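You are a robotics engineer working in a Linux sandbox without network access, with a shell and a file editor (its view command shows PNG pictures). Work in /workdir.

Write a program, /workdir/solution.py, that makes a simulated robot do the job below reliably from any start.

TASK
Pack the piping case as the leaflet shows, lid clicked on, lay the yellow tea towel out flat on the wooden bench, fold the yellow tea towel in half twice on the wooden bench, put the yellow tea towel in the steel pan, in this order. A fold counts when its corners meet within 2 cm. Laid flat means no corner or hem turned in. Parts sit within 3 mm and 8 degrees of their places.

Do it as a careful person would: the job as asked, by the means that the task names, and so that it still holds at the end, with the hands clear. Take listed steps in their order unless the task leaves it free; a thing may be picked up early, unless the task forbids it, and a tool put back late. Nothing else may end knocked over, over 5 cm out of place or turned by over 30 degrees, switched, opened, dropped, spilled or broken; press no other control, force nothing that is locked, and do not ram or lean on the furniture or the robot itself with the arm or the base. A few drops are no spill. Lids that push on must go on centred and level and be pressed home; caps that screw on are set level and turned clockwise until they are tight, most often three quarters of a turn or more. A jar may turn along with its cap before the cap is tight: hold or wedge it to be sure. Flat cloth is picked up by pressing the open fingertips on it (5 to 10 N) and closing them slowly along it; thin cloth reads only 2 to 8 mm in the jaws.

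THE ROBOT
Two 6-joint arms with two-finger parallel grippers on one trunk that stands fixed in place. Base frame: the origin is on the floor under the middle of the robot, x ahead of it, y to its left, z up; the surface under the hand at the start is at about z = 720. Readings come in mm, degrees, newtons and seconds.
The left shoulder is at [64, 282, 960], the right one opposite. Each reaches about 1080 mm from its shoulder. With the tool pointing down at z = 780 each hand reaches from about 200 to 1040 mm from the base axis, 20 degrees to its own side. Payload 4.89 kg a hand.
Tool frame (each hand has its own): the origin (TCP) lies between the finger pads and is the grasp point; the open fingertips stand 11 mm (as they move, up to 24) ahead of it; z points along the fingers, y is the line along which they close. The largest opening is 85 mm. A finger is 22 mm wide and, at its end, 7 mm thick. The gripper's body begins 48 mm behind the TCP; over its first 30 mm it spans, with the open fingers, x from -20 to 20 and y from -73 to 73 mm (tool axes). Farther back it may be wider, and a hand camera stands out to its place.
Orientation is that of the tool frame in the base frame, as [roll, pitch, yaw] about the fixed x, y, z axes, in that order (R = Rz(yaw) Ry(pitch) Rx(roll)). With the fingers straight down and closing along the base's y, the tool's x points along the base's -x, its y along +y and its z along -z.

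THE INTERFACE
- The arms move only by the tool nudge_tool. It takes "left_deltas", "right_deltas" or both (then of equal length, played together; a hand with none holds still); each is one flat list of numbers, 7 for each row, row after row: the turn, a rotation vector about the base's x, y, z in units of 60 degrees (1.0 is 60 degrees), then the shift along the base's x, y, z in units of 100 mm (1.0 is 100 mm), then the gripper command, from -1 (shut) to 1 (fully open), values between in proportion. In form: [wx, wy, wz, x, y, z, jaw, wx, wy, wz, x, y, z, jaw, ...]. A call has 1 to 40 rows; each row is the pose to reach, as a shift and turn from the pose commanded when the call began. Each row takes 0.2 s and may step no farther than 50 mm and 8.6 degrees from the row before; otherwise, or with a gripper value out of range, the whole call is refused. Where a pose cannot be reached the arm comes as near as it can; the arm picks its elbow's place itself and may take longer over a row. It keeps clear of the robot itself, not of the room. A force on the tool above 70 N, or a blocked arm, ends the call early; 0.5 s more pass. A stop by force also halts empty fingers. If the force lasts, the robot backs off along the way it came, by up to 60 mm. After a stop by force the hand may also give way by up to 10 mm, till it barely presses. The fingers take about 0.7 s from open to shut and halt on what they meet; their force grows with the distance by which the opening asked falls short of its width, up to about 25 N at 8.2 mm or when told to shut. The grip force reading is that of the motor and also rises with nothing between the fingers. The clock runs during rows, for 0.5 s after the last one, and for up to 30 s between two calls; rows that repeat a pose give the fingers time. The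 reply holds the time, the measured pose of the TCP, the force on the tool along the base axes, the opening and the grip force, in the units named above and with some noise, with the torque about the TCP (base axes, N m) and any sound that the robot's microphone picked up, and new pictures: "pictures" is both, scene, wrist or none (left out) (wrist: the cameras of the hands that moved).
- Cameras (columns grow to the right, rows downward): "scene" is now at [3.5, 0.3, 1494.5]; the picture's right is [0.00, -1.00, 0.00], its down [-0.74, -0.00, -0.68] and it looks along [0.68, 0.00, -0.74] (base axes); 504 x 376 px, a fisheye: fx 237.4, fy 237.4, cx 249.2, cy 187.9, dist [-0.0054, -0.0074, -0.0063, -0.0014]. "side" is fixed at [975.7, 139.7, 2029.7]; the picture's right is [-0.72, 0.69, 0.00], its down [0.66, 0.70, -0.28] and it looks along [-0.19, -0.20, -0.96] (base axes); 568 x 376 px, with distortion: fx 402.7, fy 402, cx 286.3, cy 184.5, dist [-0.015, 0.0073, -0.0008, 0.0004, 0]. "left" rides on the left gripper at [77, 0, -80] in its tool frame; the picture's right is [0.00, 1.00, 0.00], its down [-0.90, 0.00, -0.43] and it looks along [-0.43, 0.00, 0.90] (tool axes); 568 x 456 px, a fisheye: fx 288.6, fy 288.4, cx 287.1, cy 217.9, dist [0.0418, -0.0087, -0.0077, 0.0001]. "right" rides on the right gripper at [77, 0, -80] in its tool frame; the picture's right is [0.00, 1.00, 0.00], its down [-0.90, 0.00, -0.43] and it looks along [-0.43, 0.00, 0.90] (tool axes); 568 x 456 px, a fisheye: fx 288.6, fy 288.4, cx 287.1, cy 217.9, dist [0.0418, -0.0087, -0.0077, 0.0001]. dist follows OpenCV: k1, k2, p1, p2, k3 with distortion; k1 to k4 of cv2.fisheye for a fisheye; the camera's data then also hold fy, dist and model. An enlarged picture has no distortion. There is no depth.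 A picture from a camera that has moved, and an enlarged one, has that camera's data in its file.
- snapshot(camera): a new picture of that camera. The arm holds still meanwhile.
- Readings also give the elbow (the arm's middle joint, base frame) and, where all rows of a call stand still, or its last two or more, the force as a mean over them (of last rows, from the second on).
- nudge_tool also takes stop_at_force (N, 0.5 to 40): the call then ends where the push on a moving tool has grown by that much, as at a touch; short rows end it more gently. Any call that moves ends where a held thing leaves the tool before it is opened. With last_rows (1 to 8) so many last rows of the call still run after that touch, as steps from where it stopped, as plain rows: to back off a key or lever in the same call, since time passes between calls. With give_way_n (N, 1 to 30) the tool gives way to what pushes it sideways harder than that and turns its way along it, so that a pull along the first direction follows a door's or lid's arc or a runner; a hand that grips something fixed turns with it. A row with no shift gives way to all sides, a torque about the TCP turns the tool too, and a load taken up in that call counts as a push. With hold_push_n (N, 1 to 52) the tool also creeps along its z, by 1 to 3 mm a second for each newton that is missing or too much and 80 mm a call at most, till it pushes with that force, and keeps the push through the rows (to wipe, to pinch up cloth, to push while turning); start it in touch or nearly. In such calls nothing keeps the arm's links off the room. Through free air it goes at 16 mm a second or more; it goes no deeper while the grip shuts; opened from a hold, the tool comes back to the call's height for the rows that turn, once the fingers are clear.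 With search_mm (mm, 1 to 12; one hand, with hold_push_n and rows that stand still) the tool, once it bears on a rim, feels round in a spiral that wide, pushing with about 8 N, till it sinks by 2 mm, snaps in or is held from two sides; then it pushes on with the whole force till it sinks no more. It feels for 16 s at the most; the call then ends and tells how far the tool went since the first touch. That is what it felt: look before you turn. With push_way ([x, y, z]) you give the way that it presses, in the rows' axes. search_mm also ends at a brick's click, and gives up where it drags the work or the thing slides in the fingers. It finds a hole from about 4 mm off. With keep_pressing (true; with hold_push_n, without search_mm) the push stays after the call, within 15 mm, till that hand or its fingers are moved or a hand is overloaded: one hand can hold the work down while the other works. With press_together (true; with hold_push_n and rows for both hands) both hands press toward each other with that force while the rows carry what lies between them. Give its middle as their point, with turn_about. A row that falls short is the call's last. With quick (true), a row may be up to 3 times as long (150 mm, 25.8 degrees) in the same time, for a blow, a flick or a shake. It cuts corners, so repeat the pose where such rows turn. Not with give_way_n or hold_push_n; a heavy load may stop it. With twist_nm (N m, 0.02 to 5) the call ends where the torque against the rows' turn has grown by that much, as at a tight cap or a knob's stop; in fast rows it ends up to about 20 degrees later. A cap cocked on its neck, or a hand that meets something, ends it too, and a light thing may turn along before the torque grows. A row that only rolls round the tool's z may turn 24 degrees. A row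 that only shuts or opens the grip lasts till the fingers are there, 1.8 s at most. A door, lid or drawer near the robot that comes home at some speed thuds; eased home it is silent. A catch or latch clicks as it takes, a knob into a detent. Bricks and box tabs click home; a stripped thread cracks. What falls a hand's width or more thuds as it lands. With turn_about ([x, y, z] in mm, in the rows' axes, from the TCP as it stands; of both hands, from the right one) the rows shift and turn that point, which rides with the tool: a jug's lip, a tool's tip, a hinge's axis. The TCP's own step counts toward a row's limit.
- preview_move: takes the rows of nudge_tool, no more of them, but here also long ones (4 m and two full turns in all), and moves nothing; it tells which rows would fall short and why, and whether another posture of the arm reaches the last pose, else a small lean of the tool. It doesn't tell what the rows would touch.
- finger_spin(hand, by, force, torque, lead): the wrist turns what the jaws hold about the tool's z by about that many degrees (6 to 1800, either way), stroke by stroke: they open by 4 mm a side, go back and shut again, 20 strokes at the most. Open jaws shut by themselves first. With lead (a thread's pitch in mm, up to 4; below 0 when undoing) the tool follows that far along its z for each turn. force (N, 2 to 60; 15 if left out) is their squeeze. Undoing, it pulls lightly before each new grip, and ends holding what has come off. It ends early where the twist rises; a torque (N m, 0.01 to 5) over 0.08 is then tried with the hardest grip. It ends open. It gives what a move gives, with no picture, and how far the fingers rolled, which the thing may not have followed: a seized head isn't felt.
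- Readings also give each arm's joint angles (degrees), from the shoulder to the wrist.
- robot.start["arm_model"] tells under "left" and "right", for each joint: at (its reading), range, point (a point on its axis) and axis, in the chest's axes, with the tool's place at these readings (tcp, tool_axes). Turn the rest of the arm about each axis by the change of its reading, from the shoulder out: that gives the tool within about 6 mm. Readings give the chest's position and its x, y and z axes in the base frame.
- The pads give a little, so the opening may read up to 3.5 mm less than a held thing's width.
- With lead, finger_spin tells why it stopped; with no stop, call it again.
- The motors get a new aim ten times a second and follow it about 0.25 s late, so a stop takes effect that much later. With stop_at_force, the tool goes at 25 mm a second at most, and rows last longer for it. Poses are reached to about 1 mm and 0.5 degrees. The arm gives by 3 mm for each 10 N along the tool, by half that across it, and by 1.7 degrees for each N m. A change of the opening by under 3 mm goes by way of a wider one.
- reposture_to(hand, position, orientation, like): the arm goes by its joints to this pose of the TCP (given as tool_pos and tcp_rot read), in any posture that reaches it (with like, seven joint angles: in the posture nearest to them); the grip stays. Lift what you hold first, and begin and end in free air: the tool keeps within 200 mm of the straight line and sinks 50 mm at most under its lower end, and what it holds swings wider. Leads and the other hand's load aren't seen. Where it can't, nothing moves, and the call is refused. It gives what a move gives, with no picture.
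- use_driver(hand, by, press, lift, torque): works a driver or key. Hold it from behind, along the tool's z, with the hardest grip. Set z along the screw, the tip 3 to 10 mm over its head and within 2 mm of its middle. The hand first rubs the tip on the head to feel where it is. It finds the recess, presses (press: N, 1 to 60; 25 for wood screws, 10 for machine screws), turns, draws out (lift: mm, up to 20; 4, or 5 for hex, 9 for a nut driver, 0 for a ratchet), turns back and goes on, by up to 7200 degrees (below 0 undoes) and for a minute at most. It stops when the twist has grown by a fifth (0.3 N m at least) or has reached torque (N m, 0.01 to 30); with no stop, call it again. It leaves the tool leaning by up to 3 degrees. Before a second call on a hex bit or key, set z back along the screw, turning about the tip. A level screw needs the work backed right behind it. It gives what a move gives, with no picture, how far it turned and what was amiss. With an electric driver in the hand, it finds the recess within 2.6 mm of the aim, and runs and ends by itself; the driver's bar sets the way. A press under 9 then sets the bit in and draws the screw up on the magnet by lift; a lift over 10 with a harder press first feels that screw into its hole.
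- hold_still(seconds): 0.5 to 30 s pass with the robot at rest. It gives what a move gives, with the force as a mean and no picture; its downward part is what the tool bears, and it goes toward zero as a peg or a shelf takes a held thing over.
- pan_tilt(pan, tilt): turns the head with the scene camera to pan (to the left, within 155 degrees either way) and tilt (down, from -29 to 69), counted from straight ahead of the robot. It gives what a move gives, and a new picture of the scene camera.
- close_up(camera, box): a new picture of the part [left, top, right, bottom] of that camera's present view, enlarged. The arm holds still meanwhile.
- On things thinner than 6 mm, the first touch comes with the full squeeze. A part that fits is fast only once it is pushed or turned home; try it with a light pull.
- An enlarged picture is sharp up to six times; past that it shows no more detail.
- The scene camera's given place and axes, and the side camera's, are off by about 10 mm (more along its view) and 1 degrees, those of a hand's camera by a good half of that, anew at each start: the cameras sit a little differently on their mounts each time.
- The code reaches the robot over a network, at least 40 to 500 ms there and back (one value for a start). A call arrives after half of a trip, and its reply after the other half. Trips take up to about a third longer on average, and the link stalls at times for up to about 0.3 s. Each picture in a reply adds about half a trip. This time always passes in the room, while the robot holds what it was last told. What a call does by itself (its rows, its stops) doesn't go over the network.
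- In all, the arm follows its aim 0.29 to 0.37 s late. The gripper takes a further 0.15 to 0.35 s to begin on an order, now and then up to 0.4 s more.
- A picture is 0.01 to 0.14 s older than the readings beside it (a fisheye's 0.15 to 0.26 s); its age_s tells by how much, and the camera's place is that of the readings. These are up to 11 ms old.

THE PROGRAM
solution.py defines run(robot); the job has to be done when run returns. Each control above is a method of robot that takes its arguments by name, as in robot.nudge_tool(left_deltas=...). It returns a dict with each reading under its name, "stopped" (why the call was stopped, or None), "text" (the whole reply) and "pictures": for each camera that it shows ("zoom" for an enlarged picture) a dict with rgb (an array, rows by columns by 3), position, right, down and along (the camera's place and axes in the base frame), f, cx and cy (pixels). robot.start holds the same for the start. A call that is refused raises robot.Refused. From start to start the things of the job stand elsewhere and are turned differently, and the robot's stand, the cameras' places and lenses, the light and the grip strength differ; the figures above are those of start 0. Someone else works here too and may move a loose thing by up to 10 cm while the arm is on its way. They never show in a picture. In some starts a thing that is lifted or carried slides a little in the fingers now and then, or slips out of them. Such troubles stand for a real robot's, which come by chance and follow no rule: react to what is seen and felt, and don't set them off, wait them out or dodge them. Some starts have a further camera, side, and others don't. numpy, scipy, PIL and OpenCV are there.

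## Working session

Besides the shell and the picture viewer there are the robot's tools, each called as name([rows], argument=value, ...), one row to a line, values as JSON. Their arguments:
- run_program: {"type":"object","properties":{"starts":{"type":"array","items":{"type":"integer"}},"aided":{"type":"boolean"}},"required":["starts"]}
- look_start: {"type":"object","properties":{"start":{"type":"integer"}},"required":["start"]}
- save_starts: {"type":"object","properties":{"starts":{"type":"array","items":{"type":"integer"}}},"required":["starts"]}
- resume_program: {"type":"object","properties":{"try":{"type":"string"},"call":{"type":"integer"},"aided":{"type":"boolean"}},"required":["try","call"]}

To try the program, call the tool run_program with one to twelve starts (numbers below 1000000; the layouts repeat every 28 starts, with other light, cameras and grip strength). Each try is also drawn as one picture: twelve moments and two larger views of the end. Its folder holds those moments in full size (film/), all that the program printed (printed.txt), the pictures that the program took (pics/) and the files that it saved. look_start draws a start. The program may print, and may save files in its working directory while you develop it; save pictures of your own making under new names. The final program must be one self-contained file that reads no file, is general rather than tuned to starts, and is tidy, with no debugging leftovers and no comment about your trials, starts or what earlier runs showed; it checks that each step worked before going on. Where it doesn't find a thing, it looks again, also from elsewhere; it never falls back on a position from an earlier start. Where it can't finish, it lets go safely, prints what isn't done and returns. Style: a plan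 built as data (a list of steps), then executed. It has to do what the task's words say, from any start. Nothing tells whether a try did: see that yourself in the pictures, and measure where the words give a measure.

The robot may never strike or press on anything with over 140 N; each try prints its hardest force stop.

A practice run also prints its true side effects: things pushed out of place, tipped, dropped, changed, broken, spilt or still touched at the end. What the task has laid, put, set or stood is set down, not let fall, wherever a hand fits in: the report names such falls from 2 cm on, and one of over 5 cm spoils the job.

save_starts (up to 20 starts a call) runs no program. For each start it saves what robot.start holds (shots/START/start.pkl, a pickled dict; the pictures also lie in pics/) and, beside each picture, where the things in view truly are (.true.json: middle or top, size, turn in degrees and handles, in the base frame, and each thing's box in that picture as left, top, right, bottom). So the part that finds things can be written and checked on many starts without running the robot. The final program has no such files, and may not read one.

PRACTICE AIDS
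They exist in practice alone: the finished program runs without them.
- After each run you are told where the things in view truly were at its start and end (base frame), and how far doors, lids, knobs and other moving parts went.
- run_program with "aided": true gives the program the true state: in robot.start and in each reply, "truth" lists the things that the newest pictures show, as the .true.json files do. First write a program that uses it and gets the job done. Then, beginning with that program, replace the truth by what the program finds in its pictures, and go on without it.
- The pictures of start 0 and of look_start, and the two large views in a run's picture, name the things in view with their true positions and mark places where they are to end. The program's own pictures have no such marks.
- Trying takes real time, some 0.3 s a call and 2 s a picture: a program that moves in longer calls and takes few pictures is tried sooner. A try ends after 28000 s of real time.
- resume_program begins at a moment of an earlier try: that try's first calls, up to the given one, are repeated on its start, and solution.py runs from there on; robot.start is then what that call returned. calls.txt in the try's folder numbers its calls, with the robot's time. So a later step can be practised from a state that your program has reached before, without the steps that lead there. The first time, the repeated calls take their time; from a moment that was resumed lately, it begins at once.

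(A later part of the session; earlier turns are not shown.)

```bash
cd /workdir; cat src/i_plan.py
```

```text
# ---------------------------------------------------------------- planning how the hands lead the cloth

HOVER = 85.0
RELEASE_OPENING = 46.0
HELD_WIDTH = 0.8
ONE_LAYER, TWO_LAYERS, FOUR_LAYERS = (1.5, 3.4), (2.85, FULL_OPENING), (3.0, FULL_OPENING)
LEANS = rotation(np.outer(np.arange(-40.0, 41.0, 10.0), [0, 1, 0]))
SKEWED_LEANS = np.vstack([turn(UP, skew) @ LEANS for skew in (0, -20, 20, -40, 40)])
TILTS = rotation([np.zeros(3)] + [heading(360 * k / count) * tilt for tilt, count in ((12, 8), (24, 12), (36, 12), (48, 12), (60, 12))
                                  for k in range(count)])


class Unreachable(Blocked):
    """No plan was found, and nothing has moved."""


@dataclass
class Aim:
    """Where a hand's fingertips are to be. The ridge of cloth between them runs along `yaw`, out to the cloth's edge,
    and the hand leans about it by the angle `lean`.

    In a pinch with an `anchor`, the finger on that side stays where it is, on the cloth, and the other comes from beside the cloth.
    A pinch presses with `force`, and has the layers that it is meant to take if its `thickness` is in this range.
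    """

    point: np.ndarray
    yaw: float
    opening: float = 0.0
    pinching: bool = False
    anchor: np.ndarray = None
    thickness: tuple = (ONE_LAYER[0], FULL_OPENING)
    lean: float = 0.0
    force: float = 7.0
    may_skew: bool = False

    @staticmethod
    def of(tool, flip):
        """The aim that a shut hand meets in this pose."""
        upright = Rotation.align_vectors([-UP], [tool.r[:, 2]])[0].as_matrix() @ tool.r
        return Aim(tool.advanced(finger_reach(0)).p, bearing(-upright[:, 0]) - flip)

    def tools(self, flip):
        """The tool poses that will do, as arrays, and a cost for each; `flip` tells on which side the camera is."""
        wished = turn(heading(self.yaw), self.lean) @ level_frame(self.point, self.yaw + flip).r * [-1, 1, -1]
        r = wished @ (SKEWED_LEANS if self.may_skew else LEANS if self.pinching else TILTS)
        off_lean, tilt = np.degrees([np.arcsin(abs(r[:, :, 2] @ wished[:, 1])), np.arccos(np.clip(r[:, :, 2] @ wished[:, 2], -1, 1))])
        first_touch = r[:, :, 0] * np.clip(-4 * r[:, 2:, 0], -1, 1) * [8, 8, 0] * self.pinching
        lift = 11 * abs(r[:, 2, 0]) + (self.opening / 2 + 7) * abs(r[:, 2, 1])
        p = self.point - first_touch + UP * lift[:, None] - r[:, :, 2] * finger_reach(self.opening)
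        if self.lean:
            return p, r, 0.12 * tilt + off_lean * (1.2 if self.opening else 0.3)
        skew = np.degrees(np.arccos(np.clip(r[:, :, 1] @ wished[:, 1], -1, 1)))
        return p, r, tilt * (0.5 + tilt / 40 if self.opening else 0.12) + 3.5 * skew * self.may_skew


@dataclass
class Hang:
    """How cloth hangs from the hands. For each hand: how far to the left of the middle it is, and which way its
    ridge points, both as seen along the way in which the cloth is laid. If it is loose, it is drawn taut first."""

    holds: dict
    drop: float
    loose: bool = False

    @staticmethod
    def pairs(span, ridge, drop, loose=False):
        """The two ways in which the hands can share a pair of holds."""
        return [Hang({"left": (side * span / 2, side * ridge), "right": (-side * span / 2, -side * ridge)}, drop, loose)
                for side in (1, -1)]

    @property
    def span(self):
        return sum(abs(left) for left, _ in self.holds.values())

    @property
    def sides(self):
        return {hand: np.sign(left) for hand, (left, _) in self.holds.items()}

    def spanning(self, span):
        return Hang({hand: (np.sign(left) * span / 2, ridge) for hand, (left, ridge) in self.holds.items()}, self.drop)

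    def station(self, frame, opening=0.0, pinching=False, lean=0.0):
        return {hand: Aim(frame.to_base([0, left, 0]), bearing(frame.r[:, 0]) + ridge, opening, pinching, lean=lean * np.sign(ridge))
                for hand, (left, ridge) in self.holds.items()}

    def lifting(self, start, middle, goal):
        """Stations from the aims at the start, by way of a point over the cloth's middle, to the frame in which it hangs."""
        hands = sorted(start, key=lambda hand: self.holds[hand][0])
        across = start[hands[-1]].point - start[hands[0]].point
        first = bearing(across) - 90 if len(hands) == 2 else start[hands[0]].yaw - self.holds[hands[0]][1]
        swing = wrap(bearing(goal.r[:, 0]) - first)
        carried = self.spanning(min(np.linalg.norm(across), self.span) - 10 * self.loose)
        clear = min(min(aim.point[2] for aim in start.values()) + 50, middle[2])
        stations = [{hand: Aim(at_height(aim.point, max(aim.point[2], clear)), aim.yaw) for hand, aim in start.items()}]
        for share in np.linspace(0, 1, int(max(abs(swing) / 28, dist(middle, goal.p) / 170)) + 2):
            holds = {hand: (left, ridge + (1 - share) * wrap(start[hand].yaw - first - ridge))
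                     for hand, (left, ridge) in carried.holds.items()}
            stations.append(Hang(holds, self.drop).station(level_frame(middle + (goal.p - middle) * share, first + swing * share)))
        return stations


@dataclass
class Lay:
    """A way to lay hanging cloth down: its lower end comes to rest at the frame's origin, and the hands go along x.

    The cloth comes down `run_in` mm short of the origin, which may be beyond the bench's edge, and is drawn along from
    its first touch, lest its end be turned under. So much of it as is `heaped` is let straight down first. The hands end
    at `height`. Hands that `lean` ahead spare the layers of a fold the bend that shifts them. A hem that leads is set down
    backwards, with the fingers pointing ahead, so that it does not come to lie under the cloth.
    """

    frame: Pose
    cost: float
    run_in: float
    height: float
    over_edge: bool = False
    heaped: float = 0.0
    hem_leads: bool = False
    lean: float = 0.0

    @property
    def opening(self):
        """How far the fingers open at the end."""
        return 22.0 if self.lean else RELEASE_OPENING

    def at(self, ahead, left=0.0, up=0.0, turned=0.0):
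        return level_frame(self.frame.to_base([ahead, left, up]), bearing(self.frame.r[:, 0]) + turned)

    def path(self, drop):
        low, top, drop = self.height, drop * 1.06 + 16, drop - self.heaped
        end = drop - low * (0.35 + 0.65 * low / drop)
        if self.over_edge:
            meeting = (0.5 if self.hem_leads else 0.12) * drop
            down = [(-self.run_in, (drop + meeting) / 2), (-self.run_in, meeting), (0.45 * drop, 0.1 * drop + 25 * self.hem_leads)]
        else:
            down = [(-0.6 * self.run_in, drop), (0.12 * drop - 0.2 * self.run_in, 0.88 * drop), (0.45 * drop, 0.57 * drop),
                    (min(0.8 * drop, drop - low), 0.22 * drop)]
        down = [(ahead, max(up, low)) for ahead, up in [(-self.run_in, top)] + down]
        last = [(end - 0.06 * drop, low + 0.04 * drop), (end, low)]
        if self.hem_leads:
            last = [(end, low + 32), (end - 0.3 * V['back'], low + 10), (end - V['back'], low), (end - V['back'], low)]
        return [self.at(ahead, 0, up) for ahead, up in down + last]

    def stations(self, hang):
        *path, last = self.path(hang.drop)
        leans = [0.0] * (len(path) - 3) + [-V['hem']] * 3 if self.hem_leads else [0.0] + [self.lean] * (len(path) - 1)
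        return [*(hang.station(frame, lean=lean) for frame, lean in zip(path, leans)),
                hang.station(last, self.opening * (self.height < 40), lean=self.lean)]

    def leaving(self, hang):
        """The station to which leaning hands draw back from the cloth."""
        back = self.path(hang.drop)[-1].shifted(self.frame.r @ turn([0, 1, 0], self.lean) @ UP * 28)
        return [hang.station(back, self.opening, lean=self.lean)] if self.lean else []


@dataclass
class Scheme:
    """One way to take the cloth up and lay it down again. Of the `sequels`, which are stations, one has to be possible after it."""

    cost: float
    pinches: dict
    hang: Hang
    lay: Lay
    sequels: list
    at_corners: bool = False
    flips: dict = None
    lifting: dict = None
    laying: dict = None
    leaving: dict = None


class Planner:
    """Chooses how the hands tilt along their stations, so that both reach them and keep clear of all things and of each other."""

    IGNORED = ("bench", "towel")
    ROOM_GAP = 9.0

    def __init__(self, rig):
        self.rig = rig

    def reachable(self, hand, aim, flip):
        """Of an aim's tool poses, or of one fixed pose: those in reach, their costs and their joint angles."""
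        arm, fixed = self.rig.arms[hand], isinstance(aim, Pose)
        p, r, costs = (*stacked([aim]), np.zeros(1)) if fixed else aim.tools(flip)
        joints, fits, _ = arm.solve(p, r)
        if not fixed and aim.pinching:
            fits &= arm.solve(p + UP * HOVER, r)[1]
        spare = np.minimum(joints - arm.low, arm.high - joints)
        costs = costs + np.maximum([0, 0, 10, 0, 10, 45] - spare, 0) @ [0, 0, 1.5, 0, 0.5, 0.12]
        fits |= fixed
        return p[fits], r[fits], costs[fits], joints[fits]

    def estimate(self, stations):
        """A cost by reach alone, with each camera on the side of its own arm."""
        total = 0.0
        for hand, aim in (item for station in stations for item in station.items()):
            flip = 180 * (heading(aim.yaw) @ (aim.point - self.rig.arms[hand].base) < 0)
            total += self.reachable(hand, aim, flip)[2].min(initial=np.inf) if np.isfinite(total) else 0
        return total

    def choices(self, hand, station, flip):
        """The tool poses, costs, joint angles and spheres among which a hand can choose at a station."""
        rig = self.rig
        aim = station.get(hand) or (rig.resting_pose(hand) if rig.is_empty(hand) else rig.pose(hand))
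        p, r, costs, joints = self.reachable(hand, aim, flip)
        poses = [Pose(*pose) for pose in zip(p, r)]
        if poses and isinstance(aim, Aim):
            gaps = rig.clearance(hand, poses, aim.opening, ignore=self.IGNORED)
            costs = costs + np.where(gaps > self.ROOM_GAP, np.maximum(24 - gaps, 0), np.inf)
        keep = [k for k in np.argsort(costs)[:26] if np.isfinite(costs[k])]
        poses = [poses[k] for k in keep]
        return keep and (poses, costs[keep], joints[keep], body_spheres(rig.arms[hand], poses, getattr(aim, "opening", 0.0)))

    @staticmethod
    def gap_costs(first, second):
        (a, ra), (b, rb) = [(centres[:, radii > 15], radii[radii > 15]) for centres, radii in (first, second)]
        apart = cdist(a.reshape(-1, 3), b.reshape(-1, 3)).reshape(len(a), len(ra), len(b), len(rb))
        gaps = ((apart - rb).min(3) - ra[:, None]).min(1)
        return np.where(gaps > 22, 0.5 * np.maximum(55 - gaps, 0), np.inf)

    def solve(self, layers, standing):
        """The least cost of a way through the stations' choices, and each hand's poses on it.
        Hands that are `standing` at the first station already have no choice there."""
        links, total = [], None
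        for before, layer in zip([None] + layers, layers):
            costs = layer[0][1][:, None] + layer[1][1] + (self.gap_costs(layer[0][3], layer[1][3]) if before or not standing else 0)
            if before:
                steps = []
                for (old, _, old_joints, _), (new, _, new_joints, _) in zip(before, layer):
                    old, new = stacked(old)[1], stacked(new)[1]
                    tilting, buckling = cdist(old[:, :, 2], new[:, :, 2]), abs(old[:, None, 2, 0] - new[:, 2, 0])
                    rolls = abs(old_joints[:, None, 5] - new_joints[:, 5]) < 130
                    steps.append(np.where(rolls, 10 * tilting + 30 * tilting ** 2 + 20 * buckling, np.inf))
                halfway = total[:, :, None] + steps[1]
                whole = halfway.min(1)[:, None] + steps[0][:, :, None]
                links.append((whole.argmin(0), halfway.argmin(1)))
                costs += whole.min(0)
            total = costs
            if not np.isfinite(total.min()):
                return np.inf, None
        picks = [np.unravel_index(np.argmin(total), total.shape)]
        for left, right in links[::-1]:
            picks.insert(0, (left[picks[0]], right[left[picks[0]], picks[0][1]]))
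        return total.min(), {hand: [layer[k][0][pick[k]] for layer, pick in zip(layers, picks)] for k, hand in enumerate(HANDS)}

    def is_clear(self, tracks, hands):
        """Whether these hands can also pass between their stations."""
        rig = self.rig
        legs = np.max([[dist(a.p, b.p) for a, b in zip(track, track[1:])] for track in tracks.values()], 0)
        paths = {hand: [a.toward(b, share) for a, b, leg in zip(track, track[1:], legs) for share in np.linspace(0, 1, 4 + int(leg / 25))[1:]]
                 for hand, track in tracks.items()}
        if not len(legs):
            return True
        return gap_between(*(body_spheres(rig.arms[hand], paths[hand], 0.0) for hand in HANDS)).min() > 8 and all(
            rig.arms[hand].follows(paths[hand]) and rig.clearance(hand, paths[hand], 0.0, ignore=self.IGNORED).min() > self.ROOM_GAP - 2
            for hand in hands)

    def edge_is_clear(self, stations):
        """Whether the taut edge of cloth between the hands passes over all that it could push away."""
        ends = np.array([[aim.point for aim in station.values()] for station in stations])
        edge = np.linspace(*np.linspace(ends[:-1], ends[1:], 4).transpose(2, 0, 1, 3), 14) - UP * 25
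        return all(Box.distance(self.rig.things[name], edge).min() > 0 for name in ("pan", "lid", "knob", "leaflet"))

    def best_way(self, stations, flips):
        """The least cost over the flips that are still free, with the hands' poses and their flips."""
        options = {hand: [] for hand in HANDS}
        for hand in HANDS:
            for flip in [flips.get(hand, 0)] if hand in flips or hand not in stations[0] else (0, 180):
                choices = list(itertools.takewhile(bool, (self.choices(hand, station, flip) for station in stations)))
                if len(choices) == len(stations):
                    options[hand].append((flip, choices))
        standing = all(isinstance(stations[0].get(hand), Pose) for hand in HANDS)
        ways = [(*self.solve(list(zip(left[1], right[1])), standing), dict(left=left[0], right=right[0]))
                for left, right in itertools.product(*options.values())]
        for cost, tracks, chosen in sorted(ways, key=lambda way: way[0]):
            if tracks and self.is_clear(tracks, stations[0]):
                return cost, {hand: tracks[hand] for hand in stations[0]}, {hand: chosen[hand] for hand in stations[0]}
        return np.inf, None, None

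    def pinching_order(self, pinches, tracks):
        """An order, the far pinch first if that will do, in which the hands can get to their pinches; None if there is none."""
        rig = self.rig
        for order in itertools.permutations(sorted(pinches, key=lambda hand: -np.linalg.norm(pinches[hand].point))):
            if len(tracks) < 2 or not order or rig.route(order[-1], tracks[order[-1]][0].shifted(UP * HOVER), rig.resting_pose(order[-1]),
                                                         tracks[other(order[-1])][0], opening=pinches[order[-1]].opening):
                return order
        return None

    def work_out(self, scheme, middle, holding):
        """The scheme with its tracks; `holding` has the flip of each hand that holds the cloth already."""
        poses = {hand: self.rig.pose(hand) for hand in holding}
        start = {**{hand: Aim.of(poses[hand], flip) for hand, flip in holding.items()}, **scheme.pinches}
        after = min([self.best_way([sequel], {})[0] for sequel in scheme.sequels], default=0.0)
        laying = scheme.lay.stations(scheme.hang)
        lifting = [{**poses, **scheme.pinches}] + scheme.hang.lifting(start, middle, scheme.lay.path(scheme.hang.drop)[0])
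        cost, tracks, flips = self.best_way(lifting + laying + scheme.lay.leaving(scheme.hang), holding) if np.isfinite(after) else (np.inf, None, None)
        order = tracks and self.pinching_order(scheme.pinches, tracks)
        if order is None:
            return None
        marks = [0, len(lifting), len(lifting) + len(laying), None]
        lifting, laying, leaving = [{hand: track[first:last] for hand, track in tracks.items()} for first, last in zip(marks, marks[1:])]
        return replace(scheme, cost=scheme.cost + scheme.lay.cost + cost + after, flips=flips, lifting=lifting, laying=laying,
                       leaving=leaving, pinches={hand: scheme.pinches[hand] for hand in order})

    def rank(self, schemes):
        """Those of the schemes that may be in reach, the most promising first."""
        costs = []
        for scheme in schemes:
            stations = scheme.lay.stations(scheme.hang)
            costs.append(scheme.cost + scheme.lay.cost + self.estimate([scheme.pinches, *(stations[k] for k in (-1, 0, 2, -2))]))
            if len(scheme.hang.holds) == 2 and np.isfinite(costs[-1]) and not self.edge_is_clear(stations):
                costs[-1] = np.inf
            if np.isfinite(costs[-1]):
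                costs[-1] += min([self.estimate([sequel]) for sequel in scheme.sequels], default=0.0)
        return [schemes[k] for k in np.argsort(costs) if np.isfinite(costs[k])]

    def choose(self, schemes, middle, holding):
        """The best of these schemes that the arms can follow; None if there is none."""
        ranked, found, t0 = self.rank(schemes), [], time.time()
        for tried, k in enumerate(np.unique(np.geomspace(1, len(ranked), 130).astype(int)) if ranked else []):
            found += filter(None, [self.work_out(ranked[k - 1], middle, holding)])
            if len(found) * (tried + 1) >= 25:
                break
        log('  plan',len(schemes),len(ranked),ranked and tried,[round(s.cost) for s in found],round(time.time()-t0))
        return min(found, key=lambda scheme: scheme.cost, default=None)
```

```bash
cd /workdir; cat src/j_hands.py; cat src/z_plan.py
```

```text
# ---------------------------------------------------------------- handling cloth

def pressing(force):
    return dict(hold_push_n=force, push_way=[0, 0, -1])


class ClothHands:
    """Looks at the towel, pinches it up, carries it and lays it down."""

    def __init__(self, rig, scene):
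        self.rig, self.scene, self.planner = rig, scene, Planner(rig)
        self.holding, self.pinched = {}, {}

    @property
    def cloth(self):
        return self.scene.things["towel"]

    def watch(self, place=None):
        """The towel's outline. While a hand holds the towel, one picture of the given place has to do."""
        rig, views, cloth = self.rig, [], None
        place = self.cloth.middle if place is None else place
        for _ in range(1 if self.holding else 3):
            view = rig.look_at(place, 330.0 if self.holding else 440.0, [hand for hand in HANDS if hand not in self.holding], aim=12.0)
            views += [view] if view else []
            cloth = self.scene.find_towel(views) if views else None
            if cloth is None or cloth.sure.mean() > 0.995:
                break
            place = (cloth.middle + cloth.outline[~cloth.sure].mean(0)) / 2
        if cloth is None and not self.holding:
            cloth = self.scene.find_towel(self.scene.overview())
        if cloth is None:
            raise Missed("the towel is not in sight")
        if self.scene.is_closed:
            self.scene.find_pan(views, 0.7, self.scene.things["pan"].pose.p)
            self.scene.follow_closed_case(views)
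        return cloth

    def placements(self, taken, needed, wanted, turn_step, cell):
        """Frames on the bench, spread evenly, in which the `needed` rectangle is free: each with a cost that is low
        where the `wanted` one has room to spare. A rectangle is given as where it begins and ends along x, and its width."""
        def rim(begin, end, width):
            corners = np.array([[begin, -width / 2, 0], [end, -width / 2, 0], [end, width / 2, 0], [begin, width / 2, 0]])
            return np.vstack([np.linspace(a, b, 6, endpoint=False) for a, b in zip(corners, np.roll(corners, -1, 0))])

        bench, found = self.scene.bench, {}
        places = np.array([(back - BENCH[0] / 2, left, 0) for back in range(14, 470, 8) for left in range(-440, 441, 8)], float)
        origins = bench.pose.to_base(places) * [1, 1, 0] + UP * self.scene.floor
        for yaw in bench.yaw + np.arange(0, 360, turn_step):
            axes = level_frame(np.zeros(3), yaw)
            usable = np.flatnonzero(taken.plan_distance(origins[:, None] + axes.to_base(rim(*needed))).min(1) > 4)
            spare = taken.plan_distance(origins[usable, None] + axes.to_base(rim(*wanted)))
            costs = np.clip(24 - spare.min(1), 0, 30) + 0.8 * np.clip(-spare, 0, 80).mean(1)
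            for cost, k in sorted(zip(costs, usable), key=lambda entry: entry[0]):
                found.setdefault((yaw, *((places[k, :2] + [BENCH[0] / 2, cell / 2]) // cell)), (level_frame(origins[k], yaw), cost))
        return list(found.values())

    def run_in_over_edge(self, frame, width):
        """How far short of this frame hanging cloth is clear of the bench's front edge; None if that is no way to it."""
        back = self.scene.bench.pose.to_local(frame.to_base([[0, -width / 2, 0], [0, width / 2, 0]]))[:, 0] + BENCH[0] / 2
        outward = frame.r[:, 0] @ self.scene.bench.pose.r[:, 0]
        return (back.max() + 40) / outward if outward > 0.93 and back.min() < 60 else None

    # ---- pinching

    def touch_down(self, hand, tool, opening):
        """Lowers the open fingertips till they bear; tells at which height the tool then is."""
        rig = self.rig
        rig.move({hand: [tool.shifted(UP * 18)]}, 30.0, opening, settle=1)
        rig.move({hand: [tool.shifted(UP * -8)]}, 4.0, stop_at_force=4.0)
        return rig.pose(hand).p[2]

    def nip(self, hand, tool, opening, force):
        """Presses the open fingertips on the cloth and closes them slowly; tells how thick the cloth between them is."""
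        rig = self.rig
        tool = Pose(at_height(tool.p, self.touch_down(hand, tool, opening)), tool.r)
        rig.play({hand: [(tool, width) for width in (opening, *np.linspace(opening, 8, int(opening / 6)))]}, **pressing(force))
        rig.jaws([hand], 0.0, **pressing(force))
        for _ in range(3):
            if rig.squeeze(hand) < 17:
                rig.play({hand: [(rig.pose(hand).shifted(UP * 1.5), 3.5)]})
                rig.jaws([hand], 0.0)
        return rig.width(hand)

    def smooth_out(self, hand, opening, creep=np.zeros(3)):
        """Opens the fingers while they bear on the cloth, which spreads the ridge that they have made."""
        rig = self.rig
        with contextlib.suppress(Dropped):
            rig.move({hand: [rig.pose(hand).shifted(UP * -14)]}, 3.0, stop_at_force=2.5)
            rig.play({hand: [(rig.pose(hand).shifted(creep * share), opening * share) for share in np.linspace(0, 1.2, 10).clip(0, 1)]},
                     **pressing(3.5))
        rig.jaws([hand], opening)

    def displacement(self, hand, around, radius):
        """How far the towel's outline near a point has moved since it was last watched."""
        sheet = Sheet.around(at_height(around, self.cloth.middle[2]), (2 * radius + 40,) * 2, 2.0)
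        newer = Cloth.find(self.scene.without([self.rig.look(hand)], "leaflet", "case", "lid"), sheet)
        shift = newer and self.cloth.shift_to(newer, sheet.frame.p, radius)
        if shift is None:
            raise Displaced("the towel is not where it was")
        return shift

    def hover(self, hand, scheme):
        """Brings the hand over its pinch and makes sure that the towel is still there; tells the tool's pose for the pinch."""
        aim, tool = scheme.pinches[hand], scheme.lifting[hand][0]
        self.rig.travel(hand, tool.shifted(UP * HOVER), opening=aim.opening, settle=1)
        if scheme.at_corners:
            return tool.shifted(self.displacement(hand, aim.point + heading(aim.yaw) * 20, 65.0))
        if not self.holding and np.linalg.norm(self.displacement(hand, aim.point, 230.0)) > 9:
            raise Displaced("the towel is not where it was")
        return tool

    def pinch(self, hand, aim, tool):
        """Pinches the cloth up from above; tells whether the fingers hold it."""
        rig, (least, most), harder, deeper = self.rig, aim.thickness, 0, 0
        for attempts_left in (3, 2, 1, 0):
            opening, width = aim.opening + 4 * harder, 0.0
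            with contextlib.suppress(Dropped):
                width = self.nip(hand, tool.shifted(heading(aim.yaw) * -deeper), opening, aim.force + 1.4 * min(harder, 2))
                log('  PINCH',hand,3-attempts_left,width,rig.squeeze(hand),harder,aim.force)
            if width > (least if attempts_left else HELD_WIDTH) and (width < most or attempts_left < 2):
                return True
            harder, deeper = harder + (1 if width < most else -1), deeper + 4 * (width < ONE_LAYER[0])
            if rig.width(hand) > HELD_WIDTH:
                self.smooth_out(hand, opening)
            rig.jaws([hand], rig.width(hand) + 8, wait=1)
            rig.shift(hand, UP * 25, speed=15.0)
        return False

    def gather(self, hand, aim, tool):
        """Sweeps the edges of a stack of layers against the finger that pins it, and lifts them a little;
        tells whether the fingers hold them all. If they do not, the stack is put back."""
        def pose(width, height=None):
            axes = turn(np.cross(UP, aim.anchor), -min(math.degrees(math.atan(V['step'] / (width + 7))), 12)) @ tool.r
            point = tool.advanced(finger_reach(aim.opening)).p + aim.anchor * (aim.opening - width) / 2 - axes[:, 2] * finger_reach(width)
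            return Pose(at_height(point, height or point[2]), axes)

        rig, widths = self.rig, np.linspace(aim.opening, 12, int(aim.opening / 6))
        height = self.touch_down(hand, pose(aim.opening), aim.opening)
        rig.play({hand: [(pose(width, height), width) for width in (aim.opening, *widths)]}, **pressing(aim.force))
        rig.jaws([hand], 0.0, **pressing(aim.force))
        shut = rig.pose(hand)
        log('  GATHER',hand,rig.width(hand),rig.squeeze(hand))
        with contextlib.suppress(Dropped):
            rig.move({hand: [shut.shifted(UP * 20), shut.shifted(UP * 55 + aim.anchor * 12)]}, 12.0, settle=2)
            if self.holds_all(hand, aim):
                return True
            rig.move({hand: [shut.shifted(UP * 20), shut]}, 12.0)
        rig.jaws([hand], 16.0)
        rig.move({hand: [pose(16, shut.p[2] + 2)]}, 8.0)
        rig.play({hand: [(pose(width, shut.p[2] + 2 + finger_reach(width) - finger_reach(12)), width) for width in widths[-2::-1]]})
        return False

    def holds_all(self, hand, aim):
        """Whether the bench is bare where the corner of the stack lay that the hand has just lifted."""
        view = self.rig.look(hand)
        spot = aim.point - aim.anchor * (aim.opening / 2 - 20) + heading(aim.yaw) * 18 + circle(6.0)
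        bare = view.sees(spot) & (view.sample(yellow_cloth(view).astype(np.float32), view.project(spot)) < 0.5)
        log('  BARE',round(view.sees(spot).mean(),2),round(bare.mean(),2),self.rig.width(hand),np.round(spot.mean(0)).tolist())
        return self.rig.width(hand) > aim.thickness[0] and bare.sum() >= 0.7 * view.sees(spot).sum()

    def take(self, hand, scheme):
        aim = scheme.pinches[hand]
        if not (self.pinch if aim.anchor is None else self.gather)(hand, aim, self.hover(hand, scheme)):
            self.rig.rise([hand], self.scene.floor + 110)
            raise Missed("the fingers do not get hold of the towel")
        self.holding[hand], self.pinched[hand] = scheme.flips[hand], aim.point

    def check_holds(self):
        if any(self.rig.width(hand) < HELD_WIDTH for hand in self.holding):
            raise Dropped("the towel has left the fingers")

    def smooth_corner(self, hand, onward):
        """Lets go of a corner that has come down on the free bench, and strokes it out."""
        rig = self.rig
        aim = Aim.of(rig.pose(hand), self.holding[hand])
        for creep in np.outer([1, 0.6, 0], onward * 32 + heading(aim.yaw) * 5) if aim.point[2] < self.scene.floor + 22 else ():
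            ends = [rig.pose(hand).shifted(creep)]
            if self.scene.taken().plan_distance(aim.point + creep + onward * 26) > 0 and rig.arms[hand].fits(ends)[0] \
                    and rig.clearance(hand, ends, RELEASE_OPENING, ignore=Planner.IGNORED)[0] > 7:
                log('  SMOOTH',hand,round(np.linalg.norm(creep)))
                return self.smooth_out(hand, RELEASE_OPENING, creep)

    def release(self, hands, scheme=None):
        """Lets go, in the way that the scheme just followed calls for."""
        rig, lay = self.rig, scheme and scheme.lay
        for hand in hands if lay and lay.hem_leads else ():
            self.smooth_corner(hand, lay.frame.r[:, 0])
        rig.jaws(hands, lay.opening if lay else RELEASE_OPENING, over=3, wait=1)
        self.holding = {hand: flip for hand, flip in self.holding.items() if hand not in hands}
        if lay and lay.lean:
            rig.move(scheme.leaving, 8.0)
        rig.rise(hands, max(self.scene.floor + 120, *(rig.pose(hand).p[2] + 30 for hand in hands)))

    # ---- carrying

    @property
    def span(self):
        return dist(*(self.rig.fingertips(hand) for hand in HANDS))

    def stretch(self, longest):
        """Moves the hands apart till the cloth between them is taut."""
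        rig, apart = self.rig, unit(self.rig.fingertips("left") - self.rig.fingertips("right"))
        goals = {}
        for hand, side in zip(HANDS, (1, -1)):
            poses = [rig.pose(hand).shifted(apart * side * by) for by in np.linspace(0, max(longest - self.span, 10) / 2, 12)]
            usable = rig.arms[hand].fits(poses) & (rig.clearance(hand, poses, ignore=Planner.IGNORED) > 12)
            goals[hand] = [poses[int(np.argmin(np.append(usable[1:], False)))]]
        with contextlib.suppress(OutOfReach):
            rig.move(goals, 2.5, stop_at_force=2.5)

    def replan(self, schemes, middle, taut):
        """The first of the schemes from where the hands are now, or else the best of the others that holds the cloth alike.
        Once the cloth is taut, its span tells which of them fit it: a pleat may shorten it, but it hardly stretches."""
        def misfit(scheme):
            return max(scheme.hang.span - span, 3 * (span - scheme.hang.span))

        first, measured = schemes[0], taut and len(self.holding) == 2
        span = self.span if measured else first.hang.span
        alike = [replace(scheme, pinches={}) for scheme in schemes if scheme.hang.sides == first.hang.sides]
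        limit = min(map(misfit, alike)) + 1
        for slack in (2 + 2 * first.hang.loose, 28):
            fitting = [replace(scheme, hang=scheme.hang.spanning(span - slack)) if measured else scheme
                       for scheme in alike if misfit(scheme) < limit]
            scheme = misfit(first) < limit and self.planner.work_out(fitting[0], middle, self.holding)
            scheme = scheme or self.planner.choose(fitting, middle, self.holding)
            if scheme:
                return scheme
        raise Blocked("there is no way to lay the towel down")

    def lift(self, schemes, middle, speed, spares=()):
        """Takes the towel up, over `middle`, by the best of these schemes, and tells which that is.
        The `spares` are for the case that it turns out to hang otherwise than thought."""
        rig = self.rig
        log('VARY')
        scheme = self.planner.choose(schemes, middle, self.holding)
        if scheme is None:
            raise Unreachable("the hands have no way to take the towel")
        log('SCHEME',round(scheme.cost),{h:(np.round(a.point).astype(int).tolist(),round(a.yaw)) for h,a in scheme.pinches.items()},np.round(self.scene.bench.pose.to_local(scheme.lay.frame.p)[:2]+[347,0]),round(wrap(bearing(scheme.lay.frame.r[:,0])-self.scene.bench.yaw)),'edge' if scheme.lay.over_edge else '',scheme.lay.height,round(scheme.hang.span),{h[0]:[round(tilt_of(-q.r[:,2])) for q in scheme.lifting[h]+scheme.laying[h]] for h in scheme.lifting})
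        for hand in set(HANDS) - set(scheme.lifting):
            rig.park(hand)
        for hand in scheme.pinches:
            self.take(hand, scheme)
        if scheme.pinches:
            scheme = self.replan([scheme, *schemes], middle, not scheme.hang.loose)
        rig.move(scheme.lifting, speed, settle=2)
        if scheme.hang.loose:
            self.check_holds()
            self.stretch(max(option.hang.span for option in [scheme, *spares]) + 34)
            log('  span',round(self.span),'expected',round(scheme.hang.span))
            log('PEEK','taut')
            scheme = self.replan([scheme, *schemes, *spares], np.mean([rig.fingertips(hand) for hand in HANDS], 0), True)
            rig.move(scheme.lifting, speed, settle=1)
        self.check_holds()
        return scheme

    def lay(self, scheme, speed):
        self.rig.move(scheme.laying, speed, settle=1)
        log('PEEK','laid' if len(self.holding)==2 and scheme.lay.height<40 else '')
        self.check_holds()
# ---------------------------------------------------------------- the plan

@dataclass
class Step:
    """One step of the job. If it fails, the plan goes on from the step named `again_from`, or ends if there is none."""

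    name: str
    action: object
    again_from: str = None


def build_plan(rig, scene, spreader):
    packer, folder = Packer(rig, scene, spreader.uncover), Folder(spreader.hands)
    lay_flat = "lay the towel out flat"
    return [
        Step("find the things of the job", scene.survey),
        *(Step(f"put the {colour} tip on its peg", functools.partial(packer.pack_tip, colour)) for colour in COLOURS),
        Step("click the lid on", Closer(rig, scene).close),
        Step(lay_flat, spreader.lay_flat),
        Step("fold the towel in half", folder.fold_once, again_from=lay_flat),
        Step("fold the towel in half again", folder.fold_twice, again_from=lay_flat),
        Step("put the towel in the pan", folder.put_in_pan, again_from=lay_flat),
    ]


def execute(plan, let_go, restarts=4):
    """Runs the steps in their order; returns those that are not done."""
    names, index = [step.name for step in plan], 0
    while index < len(plan):
        step = plan[index]
        log('=====',step.name)
        try:
            step.action()
            index += 1
        except Failed as trouble:
            print(f"Could not {step.name}: {trouble}.")
            log('FAILED',repr(trouble))
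            with contextlib.suppress(Failed):
                let_go()
            if step.again_from is None or restarts == 0:
                break
            index, restarts = names.index(step.again_from), restarts - 1
    return names[index:]


def run(robot):
    rig = Rig(robot)
    scene = Scene(rig)
    spreader = Spreader(ClothHands(rig, scene))
    left_undone = execute(build_plan(rig, scene, spreader), spreader.let_go)
    for hand in HANDS * 2:
        with contextlib.suppress(Failed):
            rig.park(hand)
    print("Not done: " + "; ".join(left_undone) + "." if left_undone else "The job is done.")
```

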